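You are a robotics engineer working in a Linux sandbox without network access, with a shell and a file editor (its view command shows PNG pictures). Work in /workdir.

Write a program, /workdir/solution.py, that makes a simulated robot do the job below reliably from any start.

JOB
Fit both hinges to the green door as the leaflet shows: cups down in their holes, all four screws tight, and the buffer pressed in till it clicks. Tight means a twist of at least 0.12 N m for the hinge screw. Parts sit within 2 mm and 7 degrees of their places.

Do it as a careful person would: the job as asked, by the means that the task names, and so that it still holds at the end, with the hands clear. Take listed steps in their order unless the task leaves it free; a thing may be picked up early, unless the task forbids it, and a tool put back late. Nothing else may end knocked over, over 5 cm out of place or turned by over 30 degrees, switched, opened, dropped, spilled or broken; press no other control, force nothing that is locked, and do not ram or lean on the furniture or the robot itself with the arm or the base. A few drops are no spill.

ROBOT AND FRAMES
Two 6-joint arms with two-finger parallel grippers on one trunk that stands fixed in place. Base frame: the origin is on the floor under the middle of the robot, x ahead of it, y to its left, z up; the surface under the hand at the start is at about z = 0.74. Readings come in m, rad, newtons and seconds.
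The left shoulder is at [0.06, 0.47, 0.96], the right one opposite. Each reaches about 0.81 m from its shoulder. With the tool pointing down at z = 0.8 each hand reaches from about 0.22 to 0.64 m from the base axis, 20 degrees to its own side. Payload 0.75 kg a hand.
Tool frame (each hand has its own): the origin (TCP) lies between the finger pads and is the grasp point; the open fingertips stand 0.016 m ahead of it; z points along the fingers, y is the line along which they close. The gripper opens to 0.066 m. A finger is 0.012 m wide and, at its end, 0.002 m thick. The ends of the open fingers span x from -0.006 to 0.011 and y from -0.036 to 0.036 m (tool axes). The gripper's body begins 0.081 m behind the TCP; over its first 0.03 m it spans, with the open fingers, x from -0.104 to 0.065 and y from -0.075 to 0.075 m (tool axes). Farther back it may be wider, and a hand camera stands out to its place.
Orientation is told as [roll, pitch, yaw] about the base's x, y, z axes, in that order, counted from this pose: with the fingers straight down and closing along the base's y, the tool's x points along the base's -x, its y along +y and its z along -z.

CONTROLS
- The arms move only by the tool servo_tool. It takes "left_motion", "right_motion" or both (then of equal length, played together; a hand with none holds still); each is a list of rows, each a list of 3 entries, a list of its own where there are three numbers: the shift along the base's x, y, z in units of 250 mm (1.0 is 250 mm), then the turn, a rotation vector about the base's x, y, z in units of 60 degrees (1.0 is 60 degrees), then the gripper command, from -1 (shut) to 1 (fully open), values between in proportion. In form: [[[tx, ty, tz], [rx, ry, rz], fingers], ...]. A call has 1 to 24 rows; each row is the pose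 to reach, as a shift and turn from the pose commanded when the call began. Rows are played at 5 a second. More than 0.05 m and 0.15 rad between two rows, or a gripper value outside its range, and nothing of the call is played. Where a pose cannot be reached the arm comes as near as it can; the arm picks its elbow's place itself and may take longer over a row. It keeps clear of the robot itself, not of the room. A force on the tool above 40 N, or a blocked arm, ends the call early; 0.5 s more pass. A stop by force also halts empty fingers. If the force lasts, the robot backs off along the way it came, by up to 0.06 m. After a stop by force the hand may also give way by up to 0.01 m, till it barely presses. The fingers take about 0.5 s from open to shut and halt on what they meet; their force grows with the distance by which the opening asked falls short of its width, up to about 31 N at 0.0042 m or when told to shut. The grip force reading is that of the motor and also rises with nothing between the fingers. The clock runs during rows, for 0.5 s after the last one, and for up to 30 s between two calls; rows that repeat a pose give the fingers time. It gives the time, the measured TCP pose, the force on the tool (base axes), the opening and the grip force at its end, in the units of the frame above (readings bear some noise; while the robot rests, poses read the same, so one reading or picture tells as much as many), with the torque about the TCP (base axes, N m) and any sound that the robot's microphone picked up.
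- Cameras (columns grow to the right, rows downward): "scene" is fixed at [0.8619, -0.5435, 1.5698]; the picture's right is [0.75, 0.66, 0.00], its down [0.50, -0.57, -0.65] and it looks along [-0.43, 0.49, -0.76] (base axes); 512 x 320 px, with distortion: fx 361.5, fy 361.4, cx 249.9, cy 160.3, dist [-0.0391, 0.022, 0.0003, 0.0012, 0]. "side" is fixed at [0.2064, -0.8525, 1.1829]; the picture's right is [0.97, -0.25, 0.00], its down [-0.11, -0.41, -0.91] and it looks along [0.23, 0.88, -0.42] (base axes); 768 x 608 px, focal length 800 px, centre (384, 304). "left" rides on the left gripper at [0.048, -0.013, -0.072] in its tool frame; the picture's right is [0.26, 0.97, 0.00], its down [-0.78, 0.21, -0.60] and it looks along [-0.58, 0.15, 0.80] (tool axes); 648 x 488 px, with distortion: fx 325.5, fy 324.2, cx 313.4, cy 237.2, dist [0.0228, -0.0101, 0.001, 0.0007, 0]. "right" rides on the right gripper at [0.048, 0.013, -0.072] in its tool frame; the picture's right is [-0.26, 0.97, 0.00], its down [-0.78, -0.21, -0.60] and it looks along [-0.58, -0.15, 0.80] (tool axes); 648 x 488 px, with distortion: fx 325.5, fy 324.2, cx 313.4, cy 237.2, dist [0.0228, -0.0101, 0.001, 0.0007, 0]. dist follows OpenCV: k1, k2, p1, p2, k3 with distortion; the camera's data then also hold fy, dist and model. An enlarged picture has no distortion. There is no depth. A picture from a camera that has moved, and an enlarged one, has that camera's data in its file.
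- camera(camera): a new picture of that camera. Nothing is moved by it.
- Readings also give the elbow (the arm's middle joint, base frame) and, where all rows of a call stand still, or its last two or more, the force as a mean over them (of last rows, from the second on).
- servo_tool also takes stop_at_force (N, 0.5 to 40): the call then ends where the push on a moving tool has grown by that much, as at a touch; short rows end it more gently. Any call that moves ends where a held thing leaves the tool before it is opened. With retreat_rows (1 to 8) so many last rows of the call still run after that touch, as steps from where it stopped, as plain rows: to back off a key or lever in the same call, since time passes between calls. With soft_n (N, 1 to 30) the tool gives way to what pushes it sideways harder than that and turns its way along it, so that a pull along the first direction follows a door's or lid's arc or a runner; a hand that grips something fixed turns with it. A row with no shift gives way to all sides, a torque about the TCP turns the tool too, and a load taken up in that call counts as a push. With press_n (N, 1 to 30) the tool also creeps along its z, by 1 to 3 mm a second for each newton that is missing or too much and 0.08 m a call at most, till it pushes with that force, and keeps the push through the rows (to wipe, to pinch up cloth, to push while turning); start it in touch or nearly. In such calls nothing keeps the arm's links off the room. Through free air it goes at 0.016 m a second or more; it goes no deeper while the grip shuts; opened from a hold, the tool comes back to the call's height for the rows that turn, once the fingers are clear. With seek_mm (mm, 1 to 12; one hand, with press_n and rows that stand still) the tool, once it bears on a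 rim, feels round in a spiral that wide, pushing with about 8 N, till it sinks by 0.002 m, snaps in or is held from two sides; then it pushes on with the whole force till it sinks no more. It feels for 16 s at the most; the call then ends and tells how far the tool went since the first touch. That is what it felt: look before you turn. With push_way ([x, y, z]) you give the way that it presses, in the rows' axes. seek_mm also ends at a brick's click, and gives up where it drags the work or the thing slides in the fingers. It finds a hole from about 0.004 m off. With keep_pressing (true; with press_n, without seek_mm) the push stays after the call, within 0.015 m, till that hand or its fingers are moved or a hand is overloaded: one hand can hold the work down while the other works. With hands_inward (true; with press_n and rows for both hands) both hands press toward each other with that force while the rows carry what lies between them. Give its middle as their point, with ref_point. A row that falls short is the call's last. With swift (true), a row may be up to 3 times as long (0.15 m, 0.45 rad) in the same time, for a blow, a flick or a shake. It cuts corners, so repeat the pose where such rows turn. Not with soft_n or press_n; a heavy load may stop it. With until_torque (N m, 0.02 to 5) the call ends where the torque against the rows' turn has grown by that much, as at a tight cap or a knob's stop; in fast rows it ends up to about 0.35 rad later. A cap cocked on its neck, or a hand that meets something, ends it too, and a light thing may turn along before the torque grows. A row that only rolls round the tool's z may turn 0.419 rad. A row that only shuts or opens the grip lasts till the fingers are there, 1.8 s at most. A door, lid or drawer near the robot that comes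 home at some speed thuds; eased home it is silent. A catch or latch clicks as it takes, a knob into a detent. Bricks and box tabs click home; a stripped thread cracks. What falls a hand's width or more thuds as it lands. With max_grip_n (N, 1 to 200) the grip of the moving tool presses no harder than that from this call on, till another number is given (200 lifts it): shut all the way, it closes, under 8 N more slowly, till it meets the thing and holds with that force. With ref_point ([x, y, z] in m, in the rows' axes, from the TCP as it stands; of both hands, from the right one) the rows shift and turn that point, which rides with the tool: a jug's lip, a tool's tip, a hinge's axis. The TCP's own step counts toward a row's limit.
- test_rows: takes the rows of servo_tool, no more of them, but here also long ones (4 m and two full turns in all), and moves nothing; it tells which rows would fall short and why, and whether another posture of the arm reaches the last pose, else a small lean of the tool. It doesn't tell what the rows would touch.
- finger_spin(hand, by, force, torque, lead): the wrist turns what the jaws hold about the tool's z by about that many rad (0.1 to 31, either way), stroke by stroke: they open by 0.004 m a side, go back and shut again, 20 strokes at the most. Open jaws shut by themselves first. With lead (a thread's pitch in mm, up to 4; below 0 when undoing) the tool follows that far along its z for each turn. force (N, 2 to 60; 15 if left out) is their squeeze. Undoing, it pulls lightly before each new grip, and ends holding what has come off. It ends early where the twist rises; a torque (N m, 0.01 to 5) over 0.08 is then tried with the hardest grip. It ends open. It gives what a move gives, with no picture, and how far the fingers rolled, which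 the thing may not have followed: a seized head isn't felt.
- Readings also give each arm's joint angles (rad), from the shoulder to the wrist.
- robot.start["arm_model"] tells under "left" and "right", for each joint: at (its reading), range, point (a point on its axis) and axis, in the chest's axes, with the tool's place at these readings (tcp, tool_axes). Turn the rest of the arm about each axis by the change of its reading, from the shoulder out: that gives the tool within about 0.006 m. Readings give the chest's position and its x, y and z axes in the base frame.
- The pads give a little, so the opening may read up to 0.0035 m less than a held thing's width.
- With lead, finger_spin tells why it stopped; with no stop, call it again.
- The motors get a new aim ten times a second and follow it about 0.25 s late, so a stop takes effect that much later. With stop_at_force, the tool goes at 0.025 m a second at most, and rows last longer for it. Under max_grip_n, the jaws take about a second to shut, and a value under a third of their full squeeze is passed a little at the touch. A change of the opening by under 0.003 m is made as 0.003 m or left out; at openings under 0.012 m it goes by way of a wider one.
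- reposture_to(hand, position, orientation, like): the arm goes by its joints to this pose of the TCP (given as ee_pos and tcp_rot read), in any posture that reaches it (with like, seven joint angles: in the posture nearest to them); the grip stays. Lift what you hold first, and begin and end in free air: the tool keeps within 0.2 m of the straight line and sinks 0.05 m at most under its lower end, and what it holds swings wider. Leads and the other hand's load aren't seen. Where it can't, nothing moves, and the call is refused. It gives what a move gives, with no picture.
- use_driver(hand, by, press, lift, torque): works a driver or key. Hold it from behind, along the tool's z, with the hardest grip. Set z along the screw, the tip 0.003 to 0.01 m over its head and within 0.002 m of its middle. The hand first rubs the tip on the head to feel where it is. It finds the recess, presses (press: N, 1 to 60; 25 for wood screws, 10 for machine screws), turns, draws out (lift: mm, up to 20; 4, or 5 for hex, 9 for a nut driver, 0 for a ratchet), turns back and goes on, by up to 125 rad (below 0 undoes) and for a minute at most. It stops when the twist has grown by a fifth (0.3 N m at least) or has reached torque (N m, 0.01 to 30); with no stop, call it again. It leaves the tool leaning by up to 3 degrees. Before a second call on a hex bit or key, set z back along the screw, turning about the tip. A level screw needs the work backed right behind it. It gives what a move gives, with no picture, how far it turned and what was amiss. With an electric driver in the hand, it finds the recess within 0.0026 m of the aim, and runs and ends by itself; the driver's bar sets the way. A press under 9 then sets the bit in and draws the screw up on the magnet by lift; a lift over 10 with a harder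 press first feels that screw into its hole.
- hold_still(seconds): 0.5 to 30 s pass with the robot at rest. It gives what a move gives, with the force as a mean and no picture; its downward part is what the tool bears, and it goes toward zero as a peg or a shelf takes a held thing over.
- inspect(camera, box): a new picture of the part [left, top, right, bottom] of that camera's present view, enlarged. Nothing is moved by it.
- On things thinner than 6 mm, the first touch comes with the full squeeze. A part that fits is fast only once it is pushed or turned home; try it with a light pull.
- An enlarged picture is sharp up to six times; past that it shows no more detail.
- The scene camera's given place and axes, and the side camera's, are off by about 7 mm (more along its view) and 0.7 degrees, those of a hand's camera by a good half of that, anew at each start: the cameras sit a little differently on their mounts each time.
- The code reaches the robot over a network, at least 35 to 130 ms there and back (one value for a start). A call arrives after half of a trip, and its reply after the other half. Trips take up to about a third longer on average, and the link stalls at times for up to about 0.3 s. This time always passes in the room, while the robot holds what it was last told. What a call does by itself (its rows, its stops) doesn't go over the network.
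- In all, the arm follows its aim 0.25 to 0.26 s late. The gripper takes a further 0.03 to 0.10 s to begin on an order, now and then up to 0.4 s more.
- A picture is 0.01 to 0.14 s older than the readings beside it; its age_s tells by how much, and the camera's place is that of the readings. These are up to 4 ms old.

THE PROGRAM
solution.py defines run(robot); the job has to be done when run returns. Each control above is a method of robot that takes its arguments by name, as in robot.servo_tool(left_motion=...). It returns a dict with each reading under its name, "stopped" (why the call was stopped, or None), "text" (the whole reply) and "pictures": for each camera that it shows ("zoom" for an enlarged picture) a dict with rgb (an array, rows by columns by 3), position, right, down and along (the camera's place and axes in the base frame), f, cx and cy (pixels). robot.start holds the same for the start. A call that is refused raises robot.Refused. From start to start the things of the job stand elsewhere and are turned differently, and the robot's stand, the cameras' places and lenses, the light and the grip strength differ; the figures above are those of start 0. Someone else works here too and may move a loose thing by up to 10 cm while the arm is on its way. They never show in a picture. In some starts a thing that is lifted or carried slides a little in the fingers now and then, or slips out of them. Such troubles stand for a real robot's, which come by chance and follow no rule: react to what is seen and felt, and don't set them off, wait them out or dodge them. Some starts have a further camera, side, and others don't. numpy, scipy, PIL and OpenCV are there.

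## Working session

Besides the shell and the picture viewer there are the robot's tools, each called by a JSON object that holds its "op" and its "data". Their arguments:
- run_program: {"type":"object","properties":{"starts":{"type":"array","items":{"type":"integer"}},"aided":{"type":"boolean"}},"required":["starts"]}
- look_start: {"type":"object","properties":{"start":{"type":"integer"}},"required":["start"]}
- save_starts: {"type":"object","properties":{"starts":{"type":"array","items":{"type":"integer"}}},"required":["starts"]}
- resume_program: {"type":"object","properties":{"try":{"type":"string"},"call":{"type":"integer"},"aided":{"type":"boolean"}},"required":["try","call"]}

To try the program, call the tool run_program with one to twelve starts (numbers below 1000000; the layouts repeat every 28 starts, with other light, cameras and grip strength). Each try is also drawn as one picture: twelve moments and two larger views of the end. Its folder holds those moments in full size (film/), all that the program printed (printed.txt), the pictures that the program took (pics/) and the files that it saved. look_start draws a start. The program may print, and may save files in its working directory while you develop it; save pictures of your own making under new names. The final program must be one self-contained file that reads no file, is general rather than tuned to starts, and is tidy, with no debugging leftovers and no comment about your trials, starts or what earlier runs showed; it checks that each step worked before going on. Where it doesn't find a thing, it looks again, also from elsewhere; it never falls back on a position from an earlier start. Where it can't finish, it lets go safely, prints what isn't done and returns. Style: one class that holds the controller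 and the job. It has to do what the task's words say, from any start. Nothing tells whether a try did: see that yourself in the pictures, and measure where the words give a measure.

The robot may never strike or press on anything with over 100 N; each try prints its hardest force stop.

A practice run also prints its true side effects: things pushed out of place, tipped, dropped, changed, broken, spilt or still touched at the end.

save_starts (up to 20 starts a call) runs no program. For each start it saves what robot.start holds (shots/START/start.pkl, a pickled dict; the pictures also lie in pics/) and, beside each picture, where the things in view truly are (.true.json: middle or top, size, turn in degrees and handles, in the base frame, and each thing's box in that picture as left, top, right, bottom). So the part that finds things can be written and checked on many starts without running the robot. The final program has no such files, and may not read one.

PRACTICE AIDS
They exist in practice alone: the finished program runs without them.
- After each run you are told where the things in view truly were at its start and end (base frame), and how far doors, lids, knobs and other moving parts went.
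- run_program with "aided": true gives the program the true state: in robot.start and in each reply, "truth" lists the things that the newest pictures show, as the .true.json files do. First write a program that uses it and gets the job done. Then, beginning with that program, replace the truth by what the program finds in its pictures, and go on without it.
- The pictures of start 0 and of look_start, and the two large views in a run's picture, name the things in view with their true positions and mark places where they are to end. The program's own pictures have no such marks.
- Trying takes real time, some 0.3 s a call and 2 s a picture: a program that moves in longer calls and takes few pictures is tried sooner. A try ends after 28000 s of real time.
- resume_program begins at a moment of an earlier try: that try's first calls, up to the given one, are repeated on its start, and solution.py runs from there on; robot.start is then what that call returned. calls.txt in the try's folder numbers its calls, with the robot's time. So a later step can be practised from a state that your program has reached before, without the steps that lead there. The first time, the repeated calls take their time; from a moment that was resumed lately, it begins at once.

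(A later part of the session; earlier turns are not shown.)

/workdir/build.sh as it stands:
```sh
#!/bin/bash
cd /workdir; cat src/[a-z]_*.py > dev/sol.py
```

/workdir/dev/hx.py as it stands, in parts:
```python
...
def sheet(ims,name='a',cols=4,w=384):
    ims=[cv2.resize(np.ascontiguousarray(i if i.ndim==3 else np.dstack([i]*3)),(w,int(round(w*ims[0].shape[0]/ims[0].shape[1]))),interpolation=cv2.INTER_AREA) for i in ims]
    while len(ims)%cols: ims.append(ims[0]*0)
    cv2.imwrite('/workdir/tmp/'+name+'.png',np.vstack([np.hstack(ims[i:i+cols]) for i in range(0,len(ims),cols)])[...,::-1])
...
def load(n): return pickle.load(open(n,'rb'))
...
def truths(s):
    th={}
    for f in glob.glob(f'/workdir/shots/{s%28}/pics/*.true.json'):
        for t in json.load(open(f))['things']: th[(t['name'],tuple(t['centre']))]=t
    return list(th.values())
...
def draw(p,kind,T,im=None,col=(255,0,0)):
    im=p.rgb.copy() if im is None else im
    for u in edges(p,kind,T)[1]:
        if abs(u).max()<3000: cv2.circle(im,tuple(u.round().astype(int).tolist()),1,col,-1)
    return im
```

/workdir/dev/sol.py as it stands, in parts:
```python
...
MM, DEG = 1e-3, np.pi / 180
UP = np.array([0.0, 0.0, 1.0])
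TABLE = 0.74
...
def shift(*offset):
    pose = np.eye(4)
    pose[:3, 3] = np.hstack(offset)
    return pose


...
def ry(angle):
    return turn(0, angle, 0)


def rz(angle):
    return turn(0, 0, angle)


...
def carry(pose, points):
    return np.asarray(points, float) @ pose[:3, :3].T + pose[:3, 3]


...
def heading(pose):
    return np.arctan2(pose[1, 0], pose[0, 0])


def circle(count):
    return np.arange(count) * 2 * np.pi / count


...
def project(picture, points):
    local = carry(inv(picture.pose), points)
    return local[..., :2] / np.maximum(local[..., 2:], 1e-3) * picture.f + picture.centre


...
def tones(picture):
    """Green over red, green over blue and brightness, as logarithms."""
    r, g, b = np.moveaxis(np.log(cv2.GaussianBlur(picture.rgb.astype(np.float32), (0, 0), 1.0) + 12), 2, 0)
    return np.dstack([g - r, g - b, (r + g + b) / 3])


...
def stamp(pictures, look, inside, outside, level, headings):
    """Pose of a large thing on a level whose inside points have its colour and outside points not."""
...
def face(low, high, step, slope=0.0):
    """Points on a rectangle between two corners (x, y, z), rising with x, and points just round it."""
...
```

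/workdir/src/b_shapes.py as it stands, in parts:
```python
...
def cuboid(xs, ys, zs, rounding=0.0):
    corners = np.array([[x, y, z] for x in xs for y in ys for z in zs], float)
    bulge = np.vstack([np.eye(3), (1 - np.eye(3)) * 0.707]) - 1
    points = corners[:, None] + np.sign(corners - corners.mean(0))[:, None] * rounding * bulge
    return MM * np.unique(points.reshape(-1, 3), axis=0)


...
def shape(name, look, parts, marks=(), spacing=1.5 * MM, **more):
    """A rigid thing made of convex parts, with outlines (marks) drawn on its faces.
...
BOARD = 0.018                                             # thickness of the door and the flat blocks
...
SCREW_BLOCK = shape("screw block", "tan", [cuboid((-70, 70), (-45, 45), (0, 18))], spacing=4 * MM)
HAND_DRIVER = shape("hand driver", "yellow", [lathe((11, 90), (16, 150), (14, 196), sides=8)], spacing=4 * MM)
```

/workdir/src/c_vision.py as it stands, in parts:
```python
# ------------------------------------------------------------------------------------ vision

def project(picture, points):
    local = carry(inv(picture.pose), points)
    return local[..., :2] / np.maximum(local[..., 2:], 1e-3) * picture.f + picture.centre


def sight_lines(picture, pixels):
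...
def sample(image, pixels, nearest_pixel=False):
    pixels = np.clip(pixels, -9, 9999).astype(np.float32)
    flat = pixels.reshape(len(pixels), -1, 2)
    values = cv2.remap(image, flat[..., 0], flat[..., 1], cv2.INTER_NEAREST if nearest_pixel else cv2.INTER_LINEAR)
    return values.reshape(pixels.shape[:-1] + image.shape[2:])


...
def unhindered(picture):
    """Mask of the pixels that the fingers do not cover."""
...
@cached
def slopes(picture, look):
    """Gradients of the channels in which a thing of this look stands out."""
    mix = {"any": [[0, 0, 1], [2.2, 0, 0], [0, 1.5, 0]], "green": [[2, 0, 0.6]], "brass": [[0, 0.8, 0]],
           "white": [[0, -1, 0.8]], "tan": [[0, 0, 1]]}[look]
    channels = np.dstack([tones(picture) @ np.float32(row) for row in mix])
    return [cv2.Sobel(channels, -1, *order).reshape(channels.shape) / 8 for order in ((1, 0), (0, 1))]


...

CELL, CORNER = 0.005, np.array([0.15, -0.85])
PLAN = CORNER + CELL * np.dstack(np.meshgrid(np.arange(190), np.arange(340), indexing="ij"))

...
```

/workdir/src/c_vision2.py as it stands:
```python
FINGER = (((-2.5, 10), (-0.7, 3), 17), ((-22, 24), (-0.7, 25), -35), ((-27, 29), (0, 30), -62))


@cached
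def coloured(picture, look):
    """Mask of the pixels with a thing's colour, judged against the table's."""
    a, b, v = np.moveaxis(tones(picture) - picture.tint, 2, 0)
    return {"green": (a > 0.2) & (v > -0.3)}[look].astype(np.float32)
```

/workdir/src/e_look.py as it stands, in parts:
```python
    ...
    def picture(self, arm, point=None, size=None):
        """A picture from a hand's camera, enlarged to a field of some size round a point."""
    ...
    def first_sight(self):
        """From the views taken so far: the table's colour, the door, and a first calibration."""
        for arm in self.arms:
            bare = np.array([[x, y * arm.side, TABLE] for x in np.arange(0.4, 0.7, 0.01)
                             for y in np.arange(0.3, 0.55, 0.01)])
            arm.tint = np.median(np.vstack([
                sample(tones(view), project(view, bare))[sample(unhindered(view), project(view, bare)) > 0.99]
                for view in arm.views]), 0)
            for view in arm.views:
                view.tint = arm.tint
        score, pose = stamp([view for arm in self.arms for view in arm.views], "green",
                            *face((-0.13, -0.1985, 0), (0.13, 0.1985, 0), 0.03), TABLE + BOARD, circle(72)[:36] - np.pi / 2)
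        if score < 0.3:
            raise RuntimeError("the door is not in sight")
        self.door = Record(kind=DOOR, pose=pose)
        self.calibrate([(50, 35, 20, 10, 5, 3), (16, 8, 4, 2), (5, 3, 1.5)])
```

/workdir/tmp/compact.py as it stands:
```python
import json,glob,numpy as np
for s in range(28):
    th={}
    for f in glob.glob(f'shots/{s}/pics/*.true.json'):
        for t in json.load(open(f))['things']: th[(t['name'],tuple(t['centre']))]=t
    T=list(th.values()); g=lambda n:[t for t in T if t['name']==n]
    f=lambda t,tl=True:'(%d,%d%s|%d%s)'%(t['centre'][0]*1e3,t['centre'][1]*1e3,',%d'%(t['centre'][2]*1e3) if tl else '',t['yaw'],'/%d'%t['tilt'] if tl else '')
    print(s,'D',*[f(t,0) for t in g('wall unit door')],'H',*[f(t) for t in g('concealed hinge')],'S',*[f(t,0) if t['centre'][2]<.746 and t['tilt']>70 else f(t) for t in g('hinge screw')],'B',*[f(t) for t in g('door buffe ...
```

```bash
cd /workdir; python3 tmp/compact.py | cut -c1-330; python3 - <<'E'
import json,glob
for f in glob.glob('/workdir/shots/0/pics/*.true.json')[:1]:
    d=json.load(open(f))
    print({k:v for k,v in d.items() if k!='things'})
    for t in d['things']: print(t)
E
```

```text
0 D (555,0|-90) H (722,323,783|64/0) (426,445,763|63/90) S (438,-378|162) (389,-262|-49) (386,-180|-137) (600,-245|-126) B (464,-420,748|9/90) E (733,-274|-83)
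1 D (455,-100|-90) H (562,312,783|157/0) (339,119,772|163/60) S (417,-512|36) (303,-323|103) (607,-325|101) (299,-231|104) B (277,-397,748|-145/90) E (609,-416|-105)
2 D (505,100|-90) H (453,541,783|-102/0) (668,380,783|52/0) S (357,-119|70) (350,55|-74) (418,-283|-140) (351,-198|66) B (465,-297,748|-140/90) E (625,-215|-95)
3 D (455,100|-90) H (485,599,762|18/90) (584,366,783|-81/0) S (291,-88|142) (278,-212|109) (497,-183|178) (321,-274|49) B (297,-141,748|28/90) E (606,-193|-98)
4 D H (515,451,783|-171/0) (767,273,783|64/0) S (576,-331|92) (345,-121|128) (404,-451|-171) (359,-63|97) B (448,-362,748|-37/90) E (693,-315|-115)
5 D (505,0|-90) H (507,454,763|71/90) (381,328,763|11/90) S (451,-231|-168) (347,-382|106) (487,-376|-34) (395,-377|86) B (559,-264,748|-180/90) E (647,-311|-73)
6 D (505,-50|-90) H (468,260,786|-94/11) (624,382,763|-35/90) S (337,-116|-61) (346,-353|119) (666,-303|-62) (414,-284|-88) B (340,-427,748|-60/90) E (571,-390|-82)
7 D (455,100|-90) H (338,355,783|-120/0) (636,395,783|-134/0) S (520,-161|73) (295,145|86) (350,-314|-131) (476,-148|-160) B (276,-131,748|169/90) E (702,-187|-111)
8 D (605,-50|-90) H (474,224,783|53/0) (647,386,783|-152/0) S (448,-109|-135) (494,-429|-166) (425,-10|-173) (581,-467|-34) B (633,-388,748|48/90) E
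9 D (505,0|-90) H (367,286,783|100/0) (511,436,783|157/0) S (469,-432|95) (402,-437|-177) (335,-115|168) (513,-386|-54) B (421,-222,748|171/90) E (675,-316|-84)
10 D (455,100|-90) H (634,400,783|-157/0) (451,332,786|4/11) S (342,-129|168) (322,-281|125) (360,-315|-168) (422,-262|104) B (388,-134,748|157/90) E (540,-197|-97)
11 D (505,0|-90) H (380,458,762|98/90) (679,295,783|138/0) S (379,-405|-116) (347,-276|87) (351,-228|63) (380,-221|114) B (448,-370,748|59/90) E (657,-319|-121)
12 D (505,50|-90) H (365,311,783|106/0) (763,410,783|-100/0) S (445,-336|180) (324,-239|-169) (587,-297|96) (374,-175|-175) B (560,-214,748|148/90) E (723,-239|-111)
13 D (505,0|-90) H (628,430,783|177/0) (382,347,763|64/90) S (587,-363|-77) (344,-66|97) (324,-154|-135) (562,-257|-42) B (516,-365,748|103/90) E (724,-257|-52)
14 D (505,50|-90) H (707,359,783|108/0) (389,484,783|-155/0) S (352,126|47) (335,-57|162) (334,-30|-127) (517,-330|-124) B (559,-234,748|-170/90) E (636,-243|-80)
15 D (505,50|-90) H (375,263,763|132/90) (605,477,783|133/0) S (429,-433|-141) (350,-343|-140) (336,-288|-59) (449,-339|101) B (482,-364,748|104/90) E (709,-262|-75)
16 D (505,50|-90) H (695,428,783|-150/0) (406,476,783|-99/0) S (375,-322|-148) (545,-372|151) (347,-28|109) (344,-211|-173) B (532,-244,748|119/90) E (685,-252|-111)
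17 D (505,50|-90) H (656,429,783|-154/0) (675,249,762|-160/90) S (337,-243|-153) (470,-327|-88) (342,-51|88) (402,-339|179) B (335,-126,748|-18/90) E (595,-243|-54)
18 D (505,0|-90) H (378,278,783|98/0) (709,339,783|-28/0) S (341,-261|-159) (588,-243|-151) (516,-459|-167) (325,-147|-162) B (530,-294,748|-16/90) E (671,-279|-63)
19 D (555,0|-90) H (375,362,763|101/90) (703,292,783|-132/0) S (400,-225|102) (399,-96|-107) (413,-394|146) (598,-301|-115) B (570,-238,748|-54/90) E (744,-284|-85)
20 D (505,-100|-90) H (397,180,789|-94/0) (414,330,783|93/0) S (344,-247|-159) (487,-560|161) (605,-425|-85) (580,-387|-64) B (526,-412,748|-6/90) E (708,-382|-88)
21 D (505,50|-90) H (413,346,789|-56/0) (712,348,783|177/0) S (533,-346|-130) (363,-318|-51) (340,-220|-124) (549,-234|5) B (335,-105,748|166/90) E (613,-236|-80)
22 D (505,-100|-90) H (431,338,763|53/90) (640,192,783|-166/0) S (492,-578|-102) (374,-535|50) (412,-319|75) (556,-345|60) B (351,-376,748|60/90) E (638,-384|-73)
23 D (505,50|-90) H (476,471,783|99/0) (634,470,783|108/0) S (338,-116|-156) (352,114|63) (391,-359|-120) (550,-195|128) B (417,-176,748|44/90) E
24 D (505,0|-90) H (682,311,783|100/0) (380,411,762|-2/90) S (392,-414|-137) (546,-449|-136) (573,-228|-149) (333,-170|149) B (354,-393,748|47/90) E (690,-249|-90)
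25 D H (627,333,783|21/0) (697,192,783|60/0) S (601,-469|30) (643,-358|-99) (542,-542|143) (586,-418|-118) B (399,-331,748|-159/90) E (760,-362|-100)
26 D (505,50|-90) H (420,518,762|27/90) (666,317,783|47/0) S (437,-175|180) (443,-329|-163) (541,-180|146) (344,-57|-138) B (351,30,748|-179/90) E (627,-263|-68)
27 D (505,50|-90) H (462,446,783|-120/0) (561,472,783|-172/0) S (365,-181|-52) (598,-228|-122) (345,-132|-150) (606,-181|-121) B (534,-335,748|109/90) E (687,-252|-73)
{'time_s': 0.0}
{'name': 'concealed hinge', 'centre': [0.722, 0.323, 0.783], 'size': [0.066, 0.046, 0.085], 'yaw': 64.0, 'tilt': 0, 'foot_top_z': [0.74, 0.826], 'box': [499, 167, 527, 222]}
{'name': 'concealed hinge', 'centre': [0.426, 0.445, 0.763], 'size': [0.066, 0.046, 0.085], 'yaw': 63.0, 'tilt': 90, 'foot_top_z': [0.74, 0.786], 'box': [298, 180, 350, 211]}
{'name': 'hinge screw', 'centre': [0.438, -0.378, 0.744], 'size': [0.011, 0.011, 0.017], 'yaw': 162.0, 'tilt': 77, 'foot_top_z': [0.736, 0.753], 'box': [508, 514, 529, 531]}
{'name': 'hinge screw', 'centre': [0.389, -0.262, 0.744], 'size': [0.011, 0.011, 0.017], 'yaw': -49.0, 'tilt': 77, 'foot_top_z': [0.736, 0.753], 'box': [409, 442, 428, 454]}
{'name': 'hinge screw', 'centre': [0.386, -0.18, 0.744], 'size': [0.011, 0.011, 0.017], 'yaw': -137.0, 'tilt': 77, 'foot_top_z': [0.736, 0.753], 'box': [386, 393, 398, 409]}
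{'name': 'hinge screw', 'centre': [0.6, -0.245, 0.744], 'size': [0.011, 0.011, 0.017], 'yaw': -126.0, 'tilt': 76, 'foot_top_z': [0.737, 0.752], 'box': [613, 399, 624, 415]}
{'name': 'door buffer', 'centre': [0.464, -0.42, 0.748], 'size': [0.016, 0.016, 0.02], 'yaw': 9.0, 'tilt': 90, 'foot_top_z': [0.74, 0.756], 'box': [556, 537, 585, 561]}
{'name': 'screw block', 'centre': [0.495, -0.3, 0.749], 'size': [0.09, 0.14, 0.018], 'yaw': -90.0, 'tilt': 0, 'foot_top_z': [0.74, 0.758], 'box': [454, 406, 639, 502]}
{'name': 'electric cross screwdriver', 'centre': [0.733, -0.274, 0.899], 'size': [0.042, 0.042, 0.134], 'yaw': -83.0, 'tilt': 0, 'foot_top_z': [0.832, 0.966], 'box': [745, 192, 768, 330]}
{'name': 'way bar (green end pushed in: it drives in; red: o', 'centre': [0.729, -0.274, 0.848], 'moves': 'slides', 'axis': [-0.99, -0.13, -0.01], 'now': 0.005, 'shut_open': [-0.005, 0.005], 'box': [744, 309, 766, 323]}
{'name': 'cross screwdriver', 'centre': [0.745, -0.357, 0.841], 'size': [0.032, 0.028, 0.19], 'yaw': -83.0, 'tilt': 1, 'foot_top_z': [0.746, 0.936]}
{'name': 'wall unit door', 'centre': [0.555, 0.0, 0.749], 'size': [0.397, 0.26, 0.018], 'yaw': -90.0, 'tilt': 0, 'foot_top_z': [0.74, 0.758], 'box': [353, 236, 669, 410]}
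{'name': 'electric cross screwdriver shaft', 'centre': [0.734, -0.274, 0.795], 'moves': 'turns', 'axis': [-0.01, 0.0, 1.0], 'pivot': [0.734, -0.274, 0.746], 'now': -0.0, 'shut_open': [0.0, 360.0], 'box': [761, 330, 768, 350]}
{'name': 'tool block', 'centre': [0.74, -0.316, 0.775], 'size': [0.19, 0.07, 0.07], 'yaw': -83.0, 'tilt': 0, 'foot_top_z': [0.74, 0.81], 'box': [688, 321, 768, 447]}
```

View /workdir/start0/pics/000_side.png

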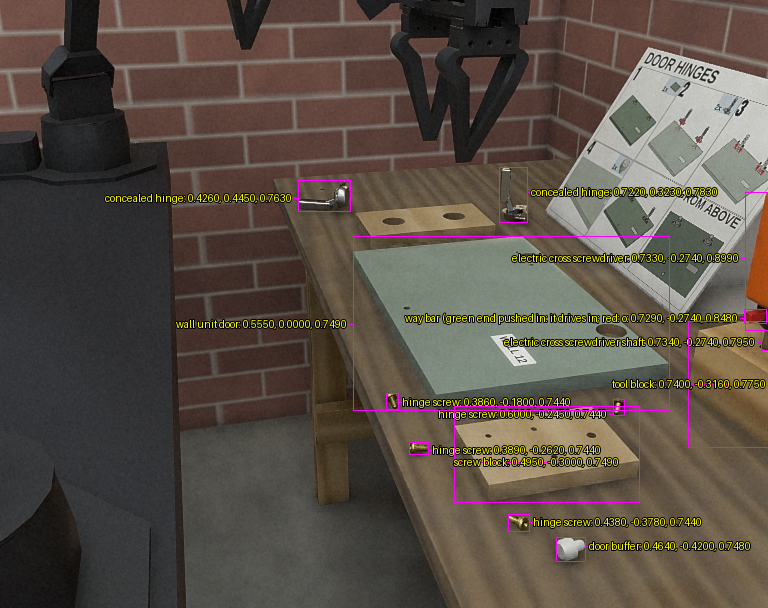

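```bash
cd /workdir/dev; python3 - <<'E'
from hx import *
for s in (0,4,12,17,8,1,22):
    for t in truths(s):
        if 'leaf' in t['name'] or 'hinge block' in t['name']: print(s,{k:v for k,v in t.items() if k!='box'})
print(set(t['name'] for s in range(28) for t in truths(s)))
S=load('/workdir/tmp/surv.pkl')
print([ (len(a.views), a.views[0].rgb.shape) for a in S[0][0]], S[0][1])
ims=[v.rgb for a in S[1][0] for v in a.views]
sheet(ims,cols=5,w=380)
E
```

```text
4 {'name': 'hinge block', 'centre': [0.515, 0.31, 0.749], 'size': [0.11, 0.2, 0.018], 'yaw': -90.0, 'tilt': 0, 'foot_top_z': [0.74, 0.758]}
12 {'name': 'hinge block', 'centre': [0.515, 0.36, 0.749], 'size': [0.11, 0.2, 0.018], 'yaw': -90.0, 'tilt': 0, 'foot_top_z': [0.74, 0.758]}
1 {'name': 'hinge block', 'centre': [0.465, 0.21, 0.749], 'size': [0.11, 0.2, 0.018], 'yaw': -90.0, 'tilt': 0, 'foot_top_z': [0.74, 0.758]}
22 {'name': 'hinge block', 'centre': [0.485, 0.224, 0.749], 'size': [0.11, 0.2, 0.018], 'yaw': -88.0, 'tilt': 0, 'foot_top_z': [0.74, 0.758]}
{'wall unit door', 'electric cross screwdriver shaft', 'way bar (green end pushed in: it drives in; red: o', 'concealed hinge', 'tool block', 'screw block', 'cross screwdriver', 'electric cross screwdriver', 'hinge block', 'hinge screw', 'door buffer'}
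[(5, (488, 648, 3)), (5, (488, 648, 3))] [[ 1.    0.    0.    0.45]
 [-0.    1.    0.   -0.1 ]
 [ 0.    0.    1.    0.76]
 [ 0.    0.    0.    1.  ]]
```

View /workdir/tmp/a.png

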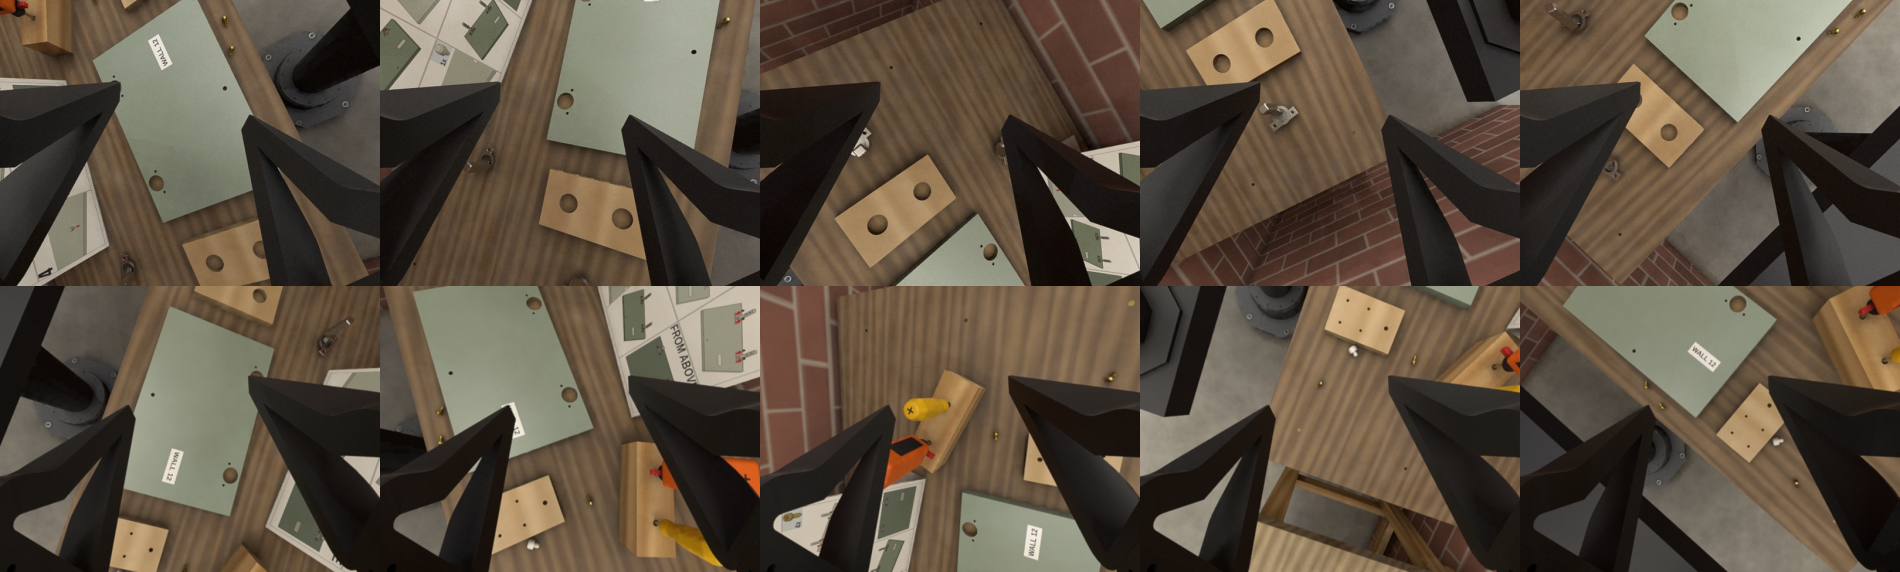

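```bash
cd /workdir/dev; python3 - <<'E'
from hx import *
ims=[]
for s in (0,4,12,17,8,25):
    d=load(f'/workdir/shots/{s}/start.pkl')
    ims.append(cv2.resize(np.asarray(d['pictures']['scene']['rgb']),None,fx=1.25,fy=1.25))
    print(s,list(d['pictures']))
sheet(ims,cols=3,w=640)
E
```

```text
0 ['scene', 'right', 'left', 'side']
4 ['scene', 'right', 'left', 'side']
12 ['scene', 'right', 'left', 'side']
17 ['scene', 'right', 'left', 'side']
8 ['scene', 'right', 'left', 'side']
25 ['scene', 'right', 'left', 'side']
```

View /workdir/tmp/a.png

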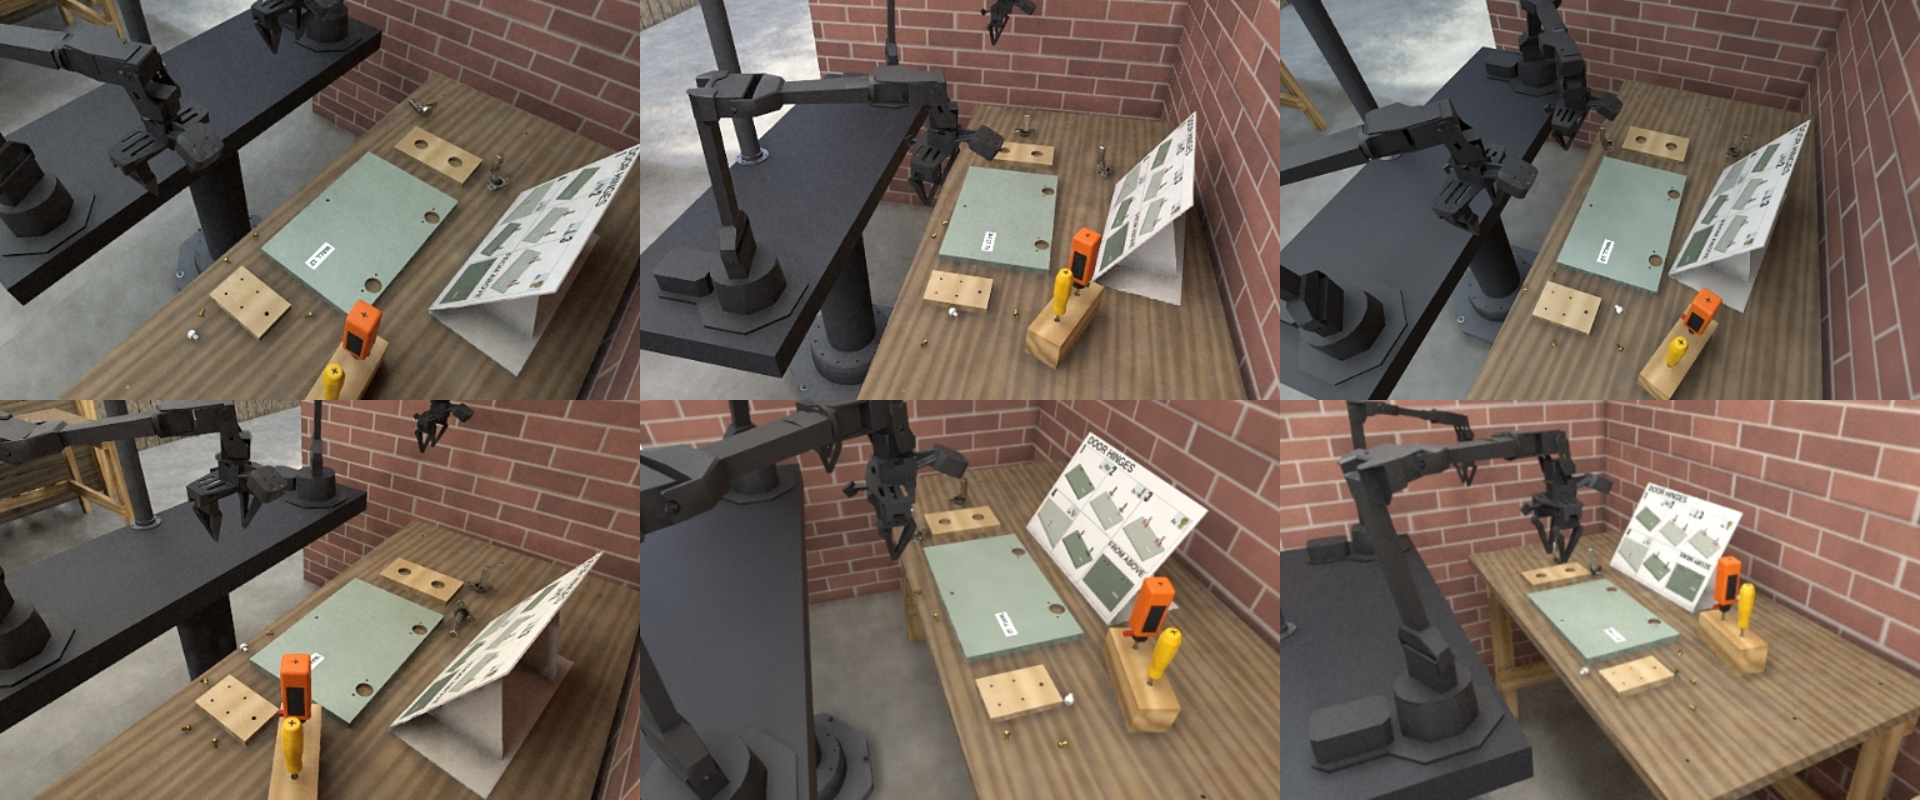

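```bash
cd /workdir/dev; python3 - <<'E'
from hx import *
def cam(s,n):
    d=load(f'/workdir/shots/{s}/start.pkl')['pictures'][n]
    P=shift(d['position']); P[:3,:3]=np.array([d['right'],d['down'],d['along']]).T
    return Record(pose=P,f=d['f'],centre=np.array([d['cx'],d['cy']]),rgb=np.asarray(d['rgb']))
def corners(x):
    w,L,a=x[:3]
    return np.array([[0,w/2,0.003],[L*np.cos(a),w/2,L*np.sin(a)],[L*np.cos(a),-w/2,L*np.sin(a)],[0,-w/2,0.003]])
obs=[(8,'scene',(np.array([(1028,528),(1088,432),(1208,512),(1120,625)])-[640,400])/1.25),
(25,'scene',(np.array([(1611,568),(1643,483),(1741,511),(1696,611)])-[1280,400])/1.25),
(4,'scene',(np.array([(1110,207),(1194,113),(1193,206),(1093,279)])-[640,0])/1.25),
(12,'scene',(np.array([(1703,195),(1809,121),(1770,238),(1669,276)])-[1280,0])/1.25)]
C=[cam(s,n) for s,n,_ in obs]
def res(x):
    return np.concatenate([(project(c,carry(shift(x[3+3*i],x[4+3*i],TABLE)@rz(x[5+3*i]),corners(x)))-o[2]).ravel() for i,(c,o) in enumerate(zip(C,obs))])
r=least_squares(res,np.r_[.4,.3,.9,[.8,0,0]*4],loss='soft_l1'); print(r.x[:2]*1e3,r.x[2]/DEG); print(r.x[3:].reshape(-1,3)*[1e3,1e3,1/DEG]); print(r.fun)
S=load('/workdir/tmp/surv.pkl')
w,L,a=r.x[:3]
ims=[]
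for arms,door,th in S:
    V=[v for a_ in arms for v in a_.views]
    for v in V: v.cache={}
    sol.coloured=lambda p,look:(lambda a,b,v:((a>.06)&(b<-.1)&(v>-.1)).astype(np.float32))(*np.moveaxis(tones(p)-p.tint,2,0))
    t=time.time()
    sc,T=stamp(V,'paper',*face((0,-w/2,0),(L*np.cos(a),w/2,0),.03,np.tan(a)),TABLE,np.arange(-30,31,5)*DEG)
    print(sc,T[:2,3],heading(T)/DEG,door[:2,3],time.time()-t)
    for v in (V[1],V[6]):
        im=v.rgb.copy(); cv2.polylines(im,[project(v,carry(T,corners(r.x))).astype(np.int32)],True,(255,0,0),2); ims.append(im)
sheet(ims,cols=6,w=300)
E
```

```text
[392.21 304.98] 60.7620123273904
[[796.37 -23.69   6.23]
 [767.16   3.94  10.37]
 [797.89   6.35  -9.47]
 [693.34 110.65  -8.98]]
[ -1.81   4.69   0.97   1.06   2.25  -5.36  -5.8   -0.56  -3.     0.4    0.92  -0.1    0.68  -1.41  -0.39   0.04   2.7  -11.06  -1.12   5.07  -0.49  -0.91   0.52   3.29  10.91 -17.07  -3.3    0.08
  -0.47   4.03   1.18  -0.38]
0.528526246547699 [ 0.32 -0.09] 0.0 [ 0.45 -0.1 ] 1.0800879001617432
0.40943723917007446 [ 0.37 -0.01] 0.0 [0.5 0. ] 0.9845895767211914
0.5110885500907898 [ 0.37 -0.06] 0.0 [ 0.5  -0.05] 0.9442226886749268
0.4494762420654297 [ 0.47 -0.05] 0.0 [ 0.6  -0.05] 0.9491634368896484
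0.38055741786956787 [0.71 0.11] -10.0 [0.5  0.04] 0.9397296905517578
0.35355114936828613 [ 0.42 -0.1 ] 0.0 [ 0.55 -0.11] 0.9477331638336182
```

```bash
cd /workdir; rm src/c_vision2.py; python3 - <<'E'
import re
p='/workdir/src/c_vision.py'; s=open(p).read()
s=s.replace('''# ------------------------------------------------------------------------------------ vision
''','''# ------------------------------------------------------------------------------------ vision

FINGER = (((-2.5, 10), (-0.7, 3), 17), ((-22, 24), (-0.7, 25), -35), ((-27, 29), (0, 30), -62))
CELL, CORNER = 0.005, np.array([0.15, -0.85])             # the plan of the table is a grid of such cells
PLAN = CORNER + CELL * np.dstack(np.meshgrid(np.arange(190), np.arange(340), indexing="ij"))

''')
s=s.replace('''@cached
def slopes(''','''@cached
def coloured(picture, look):
    """How well each pixel has a large thing's colour, judged against the table's."""
    a, b, v = np.moveaxis(tones(picture) - picture.tint, 2, 0)
    return {"green": (a > 0.2) & (v > -0.3), "white": (a > 0.06) & (b < -0.1) & (v > -0.1),
            "orange": (a < -0.35) & (b > 0.3), "yellow": (a > -0.3) & (b > 0.55),
            "tan": (abs(a) < 0.08) * (abs(b - 0.06) < 0.12) * np.clip(v / 0.4, 0, 1)}[look].astype(np.float32)


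@cached
def slopes(''')
i=s.index('CELL, CORNER = 0.005, np.array([0.15, -0.85])\nPLAN')
s=s[:i]+'''def stamp(pictures, look, inside, outside, headings, allowed=True):
    """Score and pose on the table of a large thing whose inside points have its colour and outside points not."""
    layers = {}
    for height in set(np.round(np.r_[inside[:, 2], outside[:, 2]], 2)):
        pixels = [project(p, np.dstack([PLAN, np.full(PLAN.shape[:2], TABLE + height)])) for p in pictures]
        seen = [sample(unhindered(p), at) for p, at in zip(pictures, pixels)]
        votes = sum(s * (2 * sample(coloured(p, look), at) - 1) for p, at, s in zip(pictures, pixels, seen))
        layers[height] = np.pad(votes / (sum(seen) + 0.3), 60)
    best, (rows, columns) = (-np.inf, None), PLAN.shape[:2]
    for angle in headings:
        total = np.zeros((rows, columns), np.float32)
        for points, weight in ((inside, 0.6 / len(inside)), (outside, -0.4 / len(outside))):
            for x, y, z in carry(rz(angle), points):
                i, j = round(x / CELL) + 60, round(y / CELL) + 60
                total += weight * layers[np.round(z, 2)][i:i + rows, j:j + columns]
        _, score, _, (j, i) = cv2.minMaxLoc(cv2.blur(total, (2, 2)) * allowed)
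        if score > best[0]:
            best = score, shift(PLAN[i, j] - CELL / 2, TABLE) @ rz(angle)
    return best


def face(low, high, step=0.02):
    """Points on a rectangle between two corners, which may rise with x, and points just round it."""
    def grid(margin):
        xs, ys = (np.linspace(a - margin, b + margin, int((b - a) / step) + 2) for a, b in zip(low[:2], high[:2]))
        return np.array([[[x, y, np.interp(x, (low[0], high[0]), (low[2], high[2]))] for y in ys] for x in xs])
    rim = grid(0.012)
    return grid(-0.006).reshape(-1, 3), np.vstack([rim[0], rim[-1], rim[:, 0], rim[:, -1]])


def column(low, high):
    """Points on an upright line between two heights, and points round it."""
    inside = np.outer(np.arange(low, high, 0.02), UP)
    return inside, np.vstack([inside + carry(rz(angle), [0.05, 0, 0]) for angle in circle(6)])
'''
open(p,'w').write(s)
p='/workdir/src/b_shapes.py'; s=open(p).read()
s=s.replace('''HAND_DRIVER = shape(''','''LEAFLET = shape("leaflet", "white", [carry(ry(-61 * DEG), cuboid((0, 305), (-196, 196), (-4, 0))),
                                     cuboid((0, 170), (-196, 196), (0, 3))], spacing=6 * MM)
LEAFLET.boxes[0] = ry(-61 * DEG) @ shift(0.152, 0, -0.03), np.array([0.155, 0.2, 0.032])
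HAND_DRIVER = shape(''')
open(p,'w').write(s)
p='/workdir/src/e_look.py'; s=open(p).read()
s=s.replace('''*face((-0.13, -0.1985, 0), (0.13, 0.1985, 0), 0.03), TABLE + BOARD, circle(72)[:36] - np.pi / 2)''','''*face((-0.13, -0.1985, BOARD), (0.13, 0.1985, BOARD)), circle(72)[:36] - np.pi / 2)''').replace("pose=pose)\n        self.calibrate","pose=pose @ shift(0, 0, BOARD))\n        self.calibrate")
open(p,'w').write(s)
E
./build.sh; cd dev; cat > t1.py <<'E'
from hx import *
S=load('/workdir/tmp/surv.pkl'); ims=[]
for (arms,door,th),s in zip(S,(113,116,118,120,129,137)):
    V=[v for a_ in arms for v in a_.views]
    for v in V: v.cache={}
    t=time.time(); R={}
    R['leaf']=stamp(V,'white',*face((0,-.196,0),(.148,.196,.267),.03),np.arange(-30,31,5)*DEG,PLAN[...,0]>door[0,3]+.13)
    R['hinge block']=stamp(V,'tan',*face((-.1,-.055,BOARD),(.1,.055,BOARD)),circle(48)[:24])
    R['screw block']=stamp(V,'tan',*face((-.07,-.045,BOARD),(.07,.045,BOARD)),circle(48)[:24])
    R['electric cross screwdriver']=stamp(V,'orange',*column(.13,.22),[0])
    R['cross screwdriver']=stamp(V,'yellow',*column(.11,.19),[0])
    print(s,time.time()-t)
    for k,(sc,T) in R.items():
        tr=[t for t in truths(s)+th if t['name']==k]
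        print('  %-12s %.2f'%(k[:12],sc),(T[:2,3]-(tr[0]['centre'][:2] if tr else 0))*1e3,round(heading(T)/DEG),tr[0]['yaw'] if tr else '')
    for v in (V[1],V[6]): ims.append(draw(v,LEAFLET,R['leaf'][1]))
sheet(ims,cols=6,w=300)
E
python3 t1.py
```

```text
113 2.116525650024414
  leaf         0.43 [672.5  27.5] 10 
  hinge block  0.65 [-2.5 -2.5] 0 -90.0
  screw block  0.78 [-2.5  2.5] 0 -90.0
  electric cro 0.77 [ 13.5 -16.5] 0 -105.0
  cross screwd 0.83 [  8.5 -10.5] 0 -105.0
116 2.142134189605713
  leaf         0.35 [762.5  22.5] -10 
  hinge block  0.55 [-7.5  2.5] 0 -90.0
  screw block  0.76 [-2.5  2.5] 0 -90.0
  electric cro 0.70 [-30.5  -2.5] 0 -115.0
  cross screwd 0.78 [-1.5 -1.5] 0 -115.0
118 2.0937821865081787
  leaf         0.35 [752.5 -77.5] 5 
  hinge block  0.52 [ 1.5 -5.5] 7 -86.0
  screw block  0.83 [-7.5 -2.5] 0 -90.0
  electric cro 0.75 [  1.5 -12.5] 0 -82.0
  cross screwd 0.84 [-10.5  -9.5] 0 -82.0
120 2.1029441356658936
  leaf         0.33 [787.5   2.5] 5 
  hinge block  0.58 [-12.5   2.5] 0 -90.0
  screw block  0.73 [-7.5  2.5] 0 -90.0
  electric cro 0.55 [23.5  5.5] 0 -106.0
  cross screwd 0.71 [10.5 -3.5] 0 -106.0
129 2.0842041969299316
  leaf         0.39 [707.5 132.5] -5 
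  hinge block  0.40 [ 2.5 -7.5] 0 -90.0
  screw block  0.80 [-7.5 -2.5] 0 -90.0
  electric cro 0.81 [-12.5 -19.5] 0 -54.0
  cross screwd 0.87 [-13.5  -2.5] 0 -54.0
137 2.1470258235931396
  leaf         0.34 [787.5  22.5] 5 
  hinge block  0.61 [ 2.5 -7.5] 0 -90.0
  screw block  0.77 [-2.5 -2.5] 0 -90.0
  electric cro 0.44 [ 17.5 -20.5] 0 -100.0
  cross screwd 0.74 [-13.5   2.5] 0 -100.0
```

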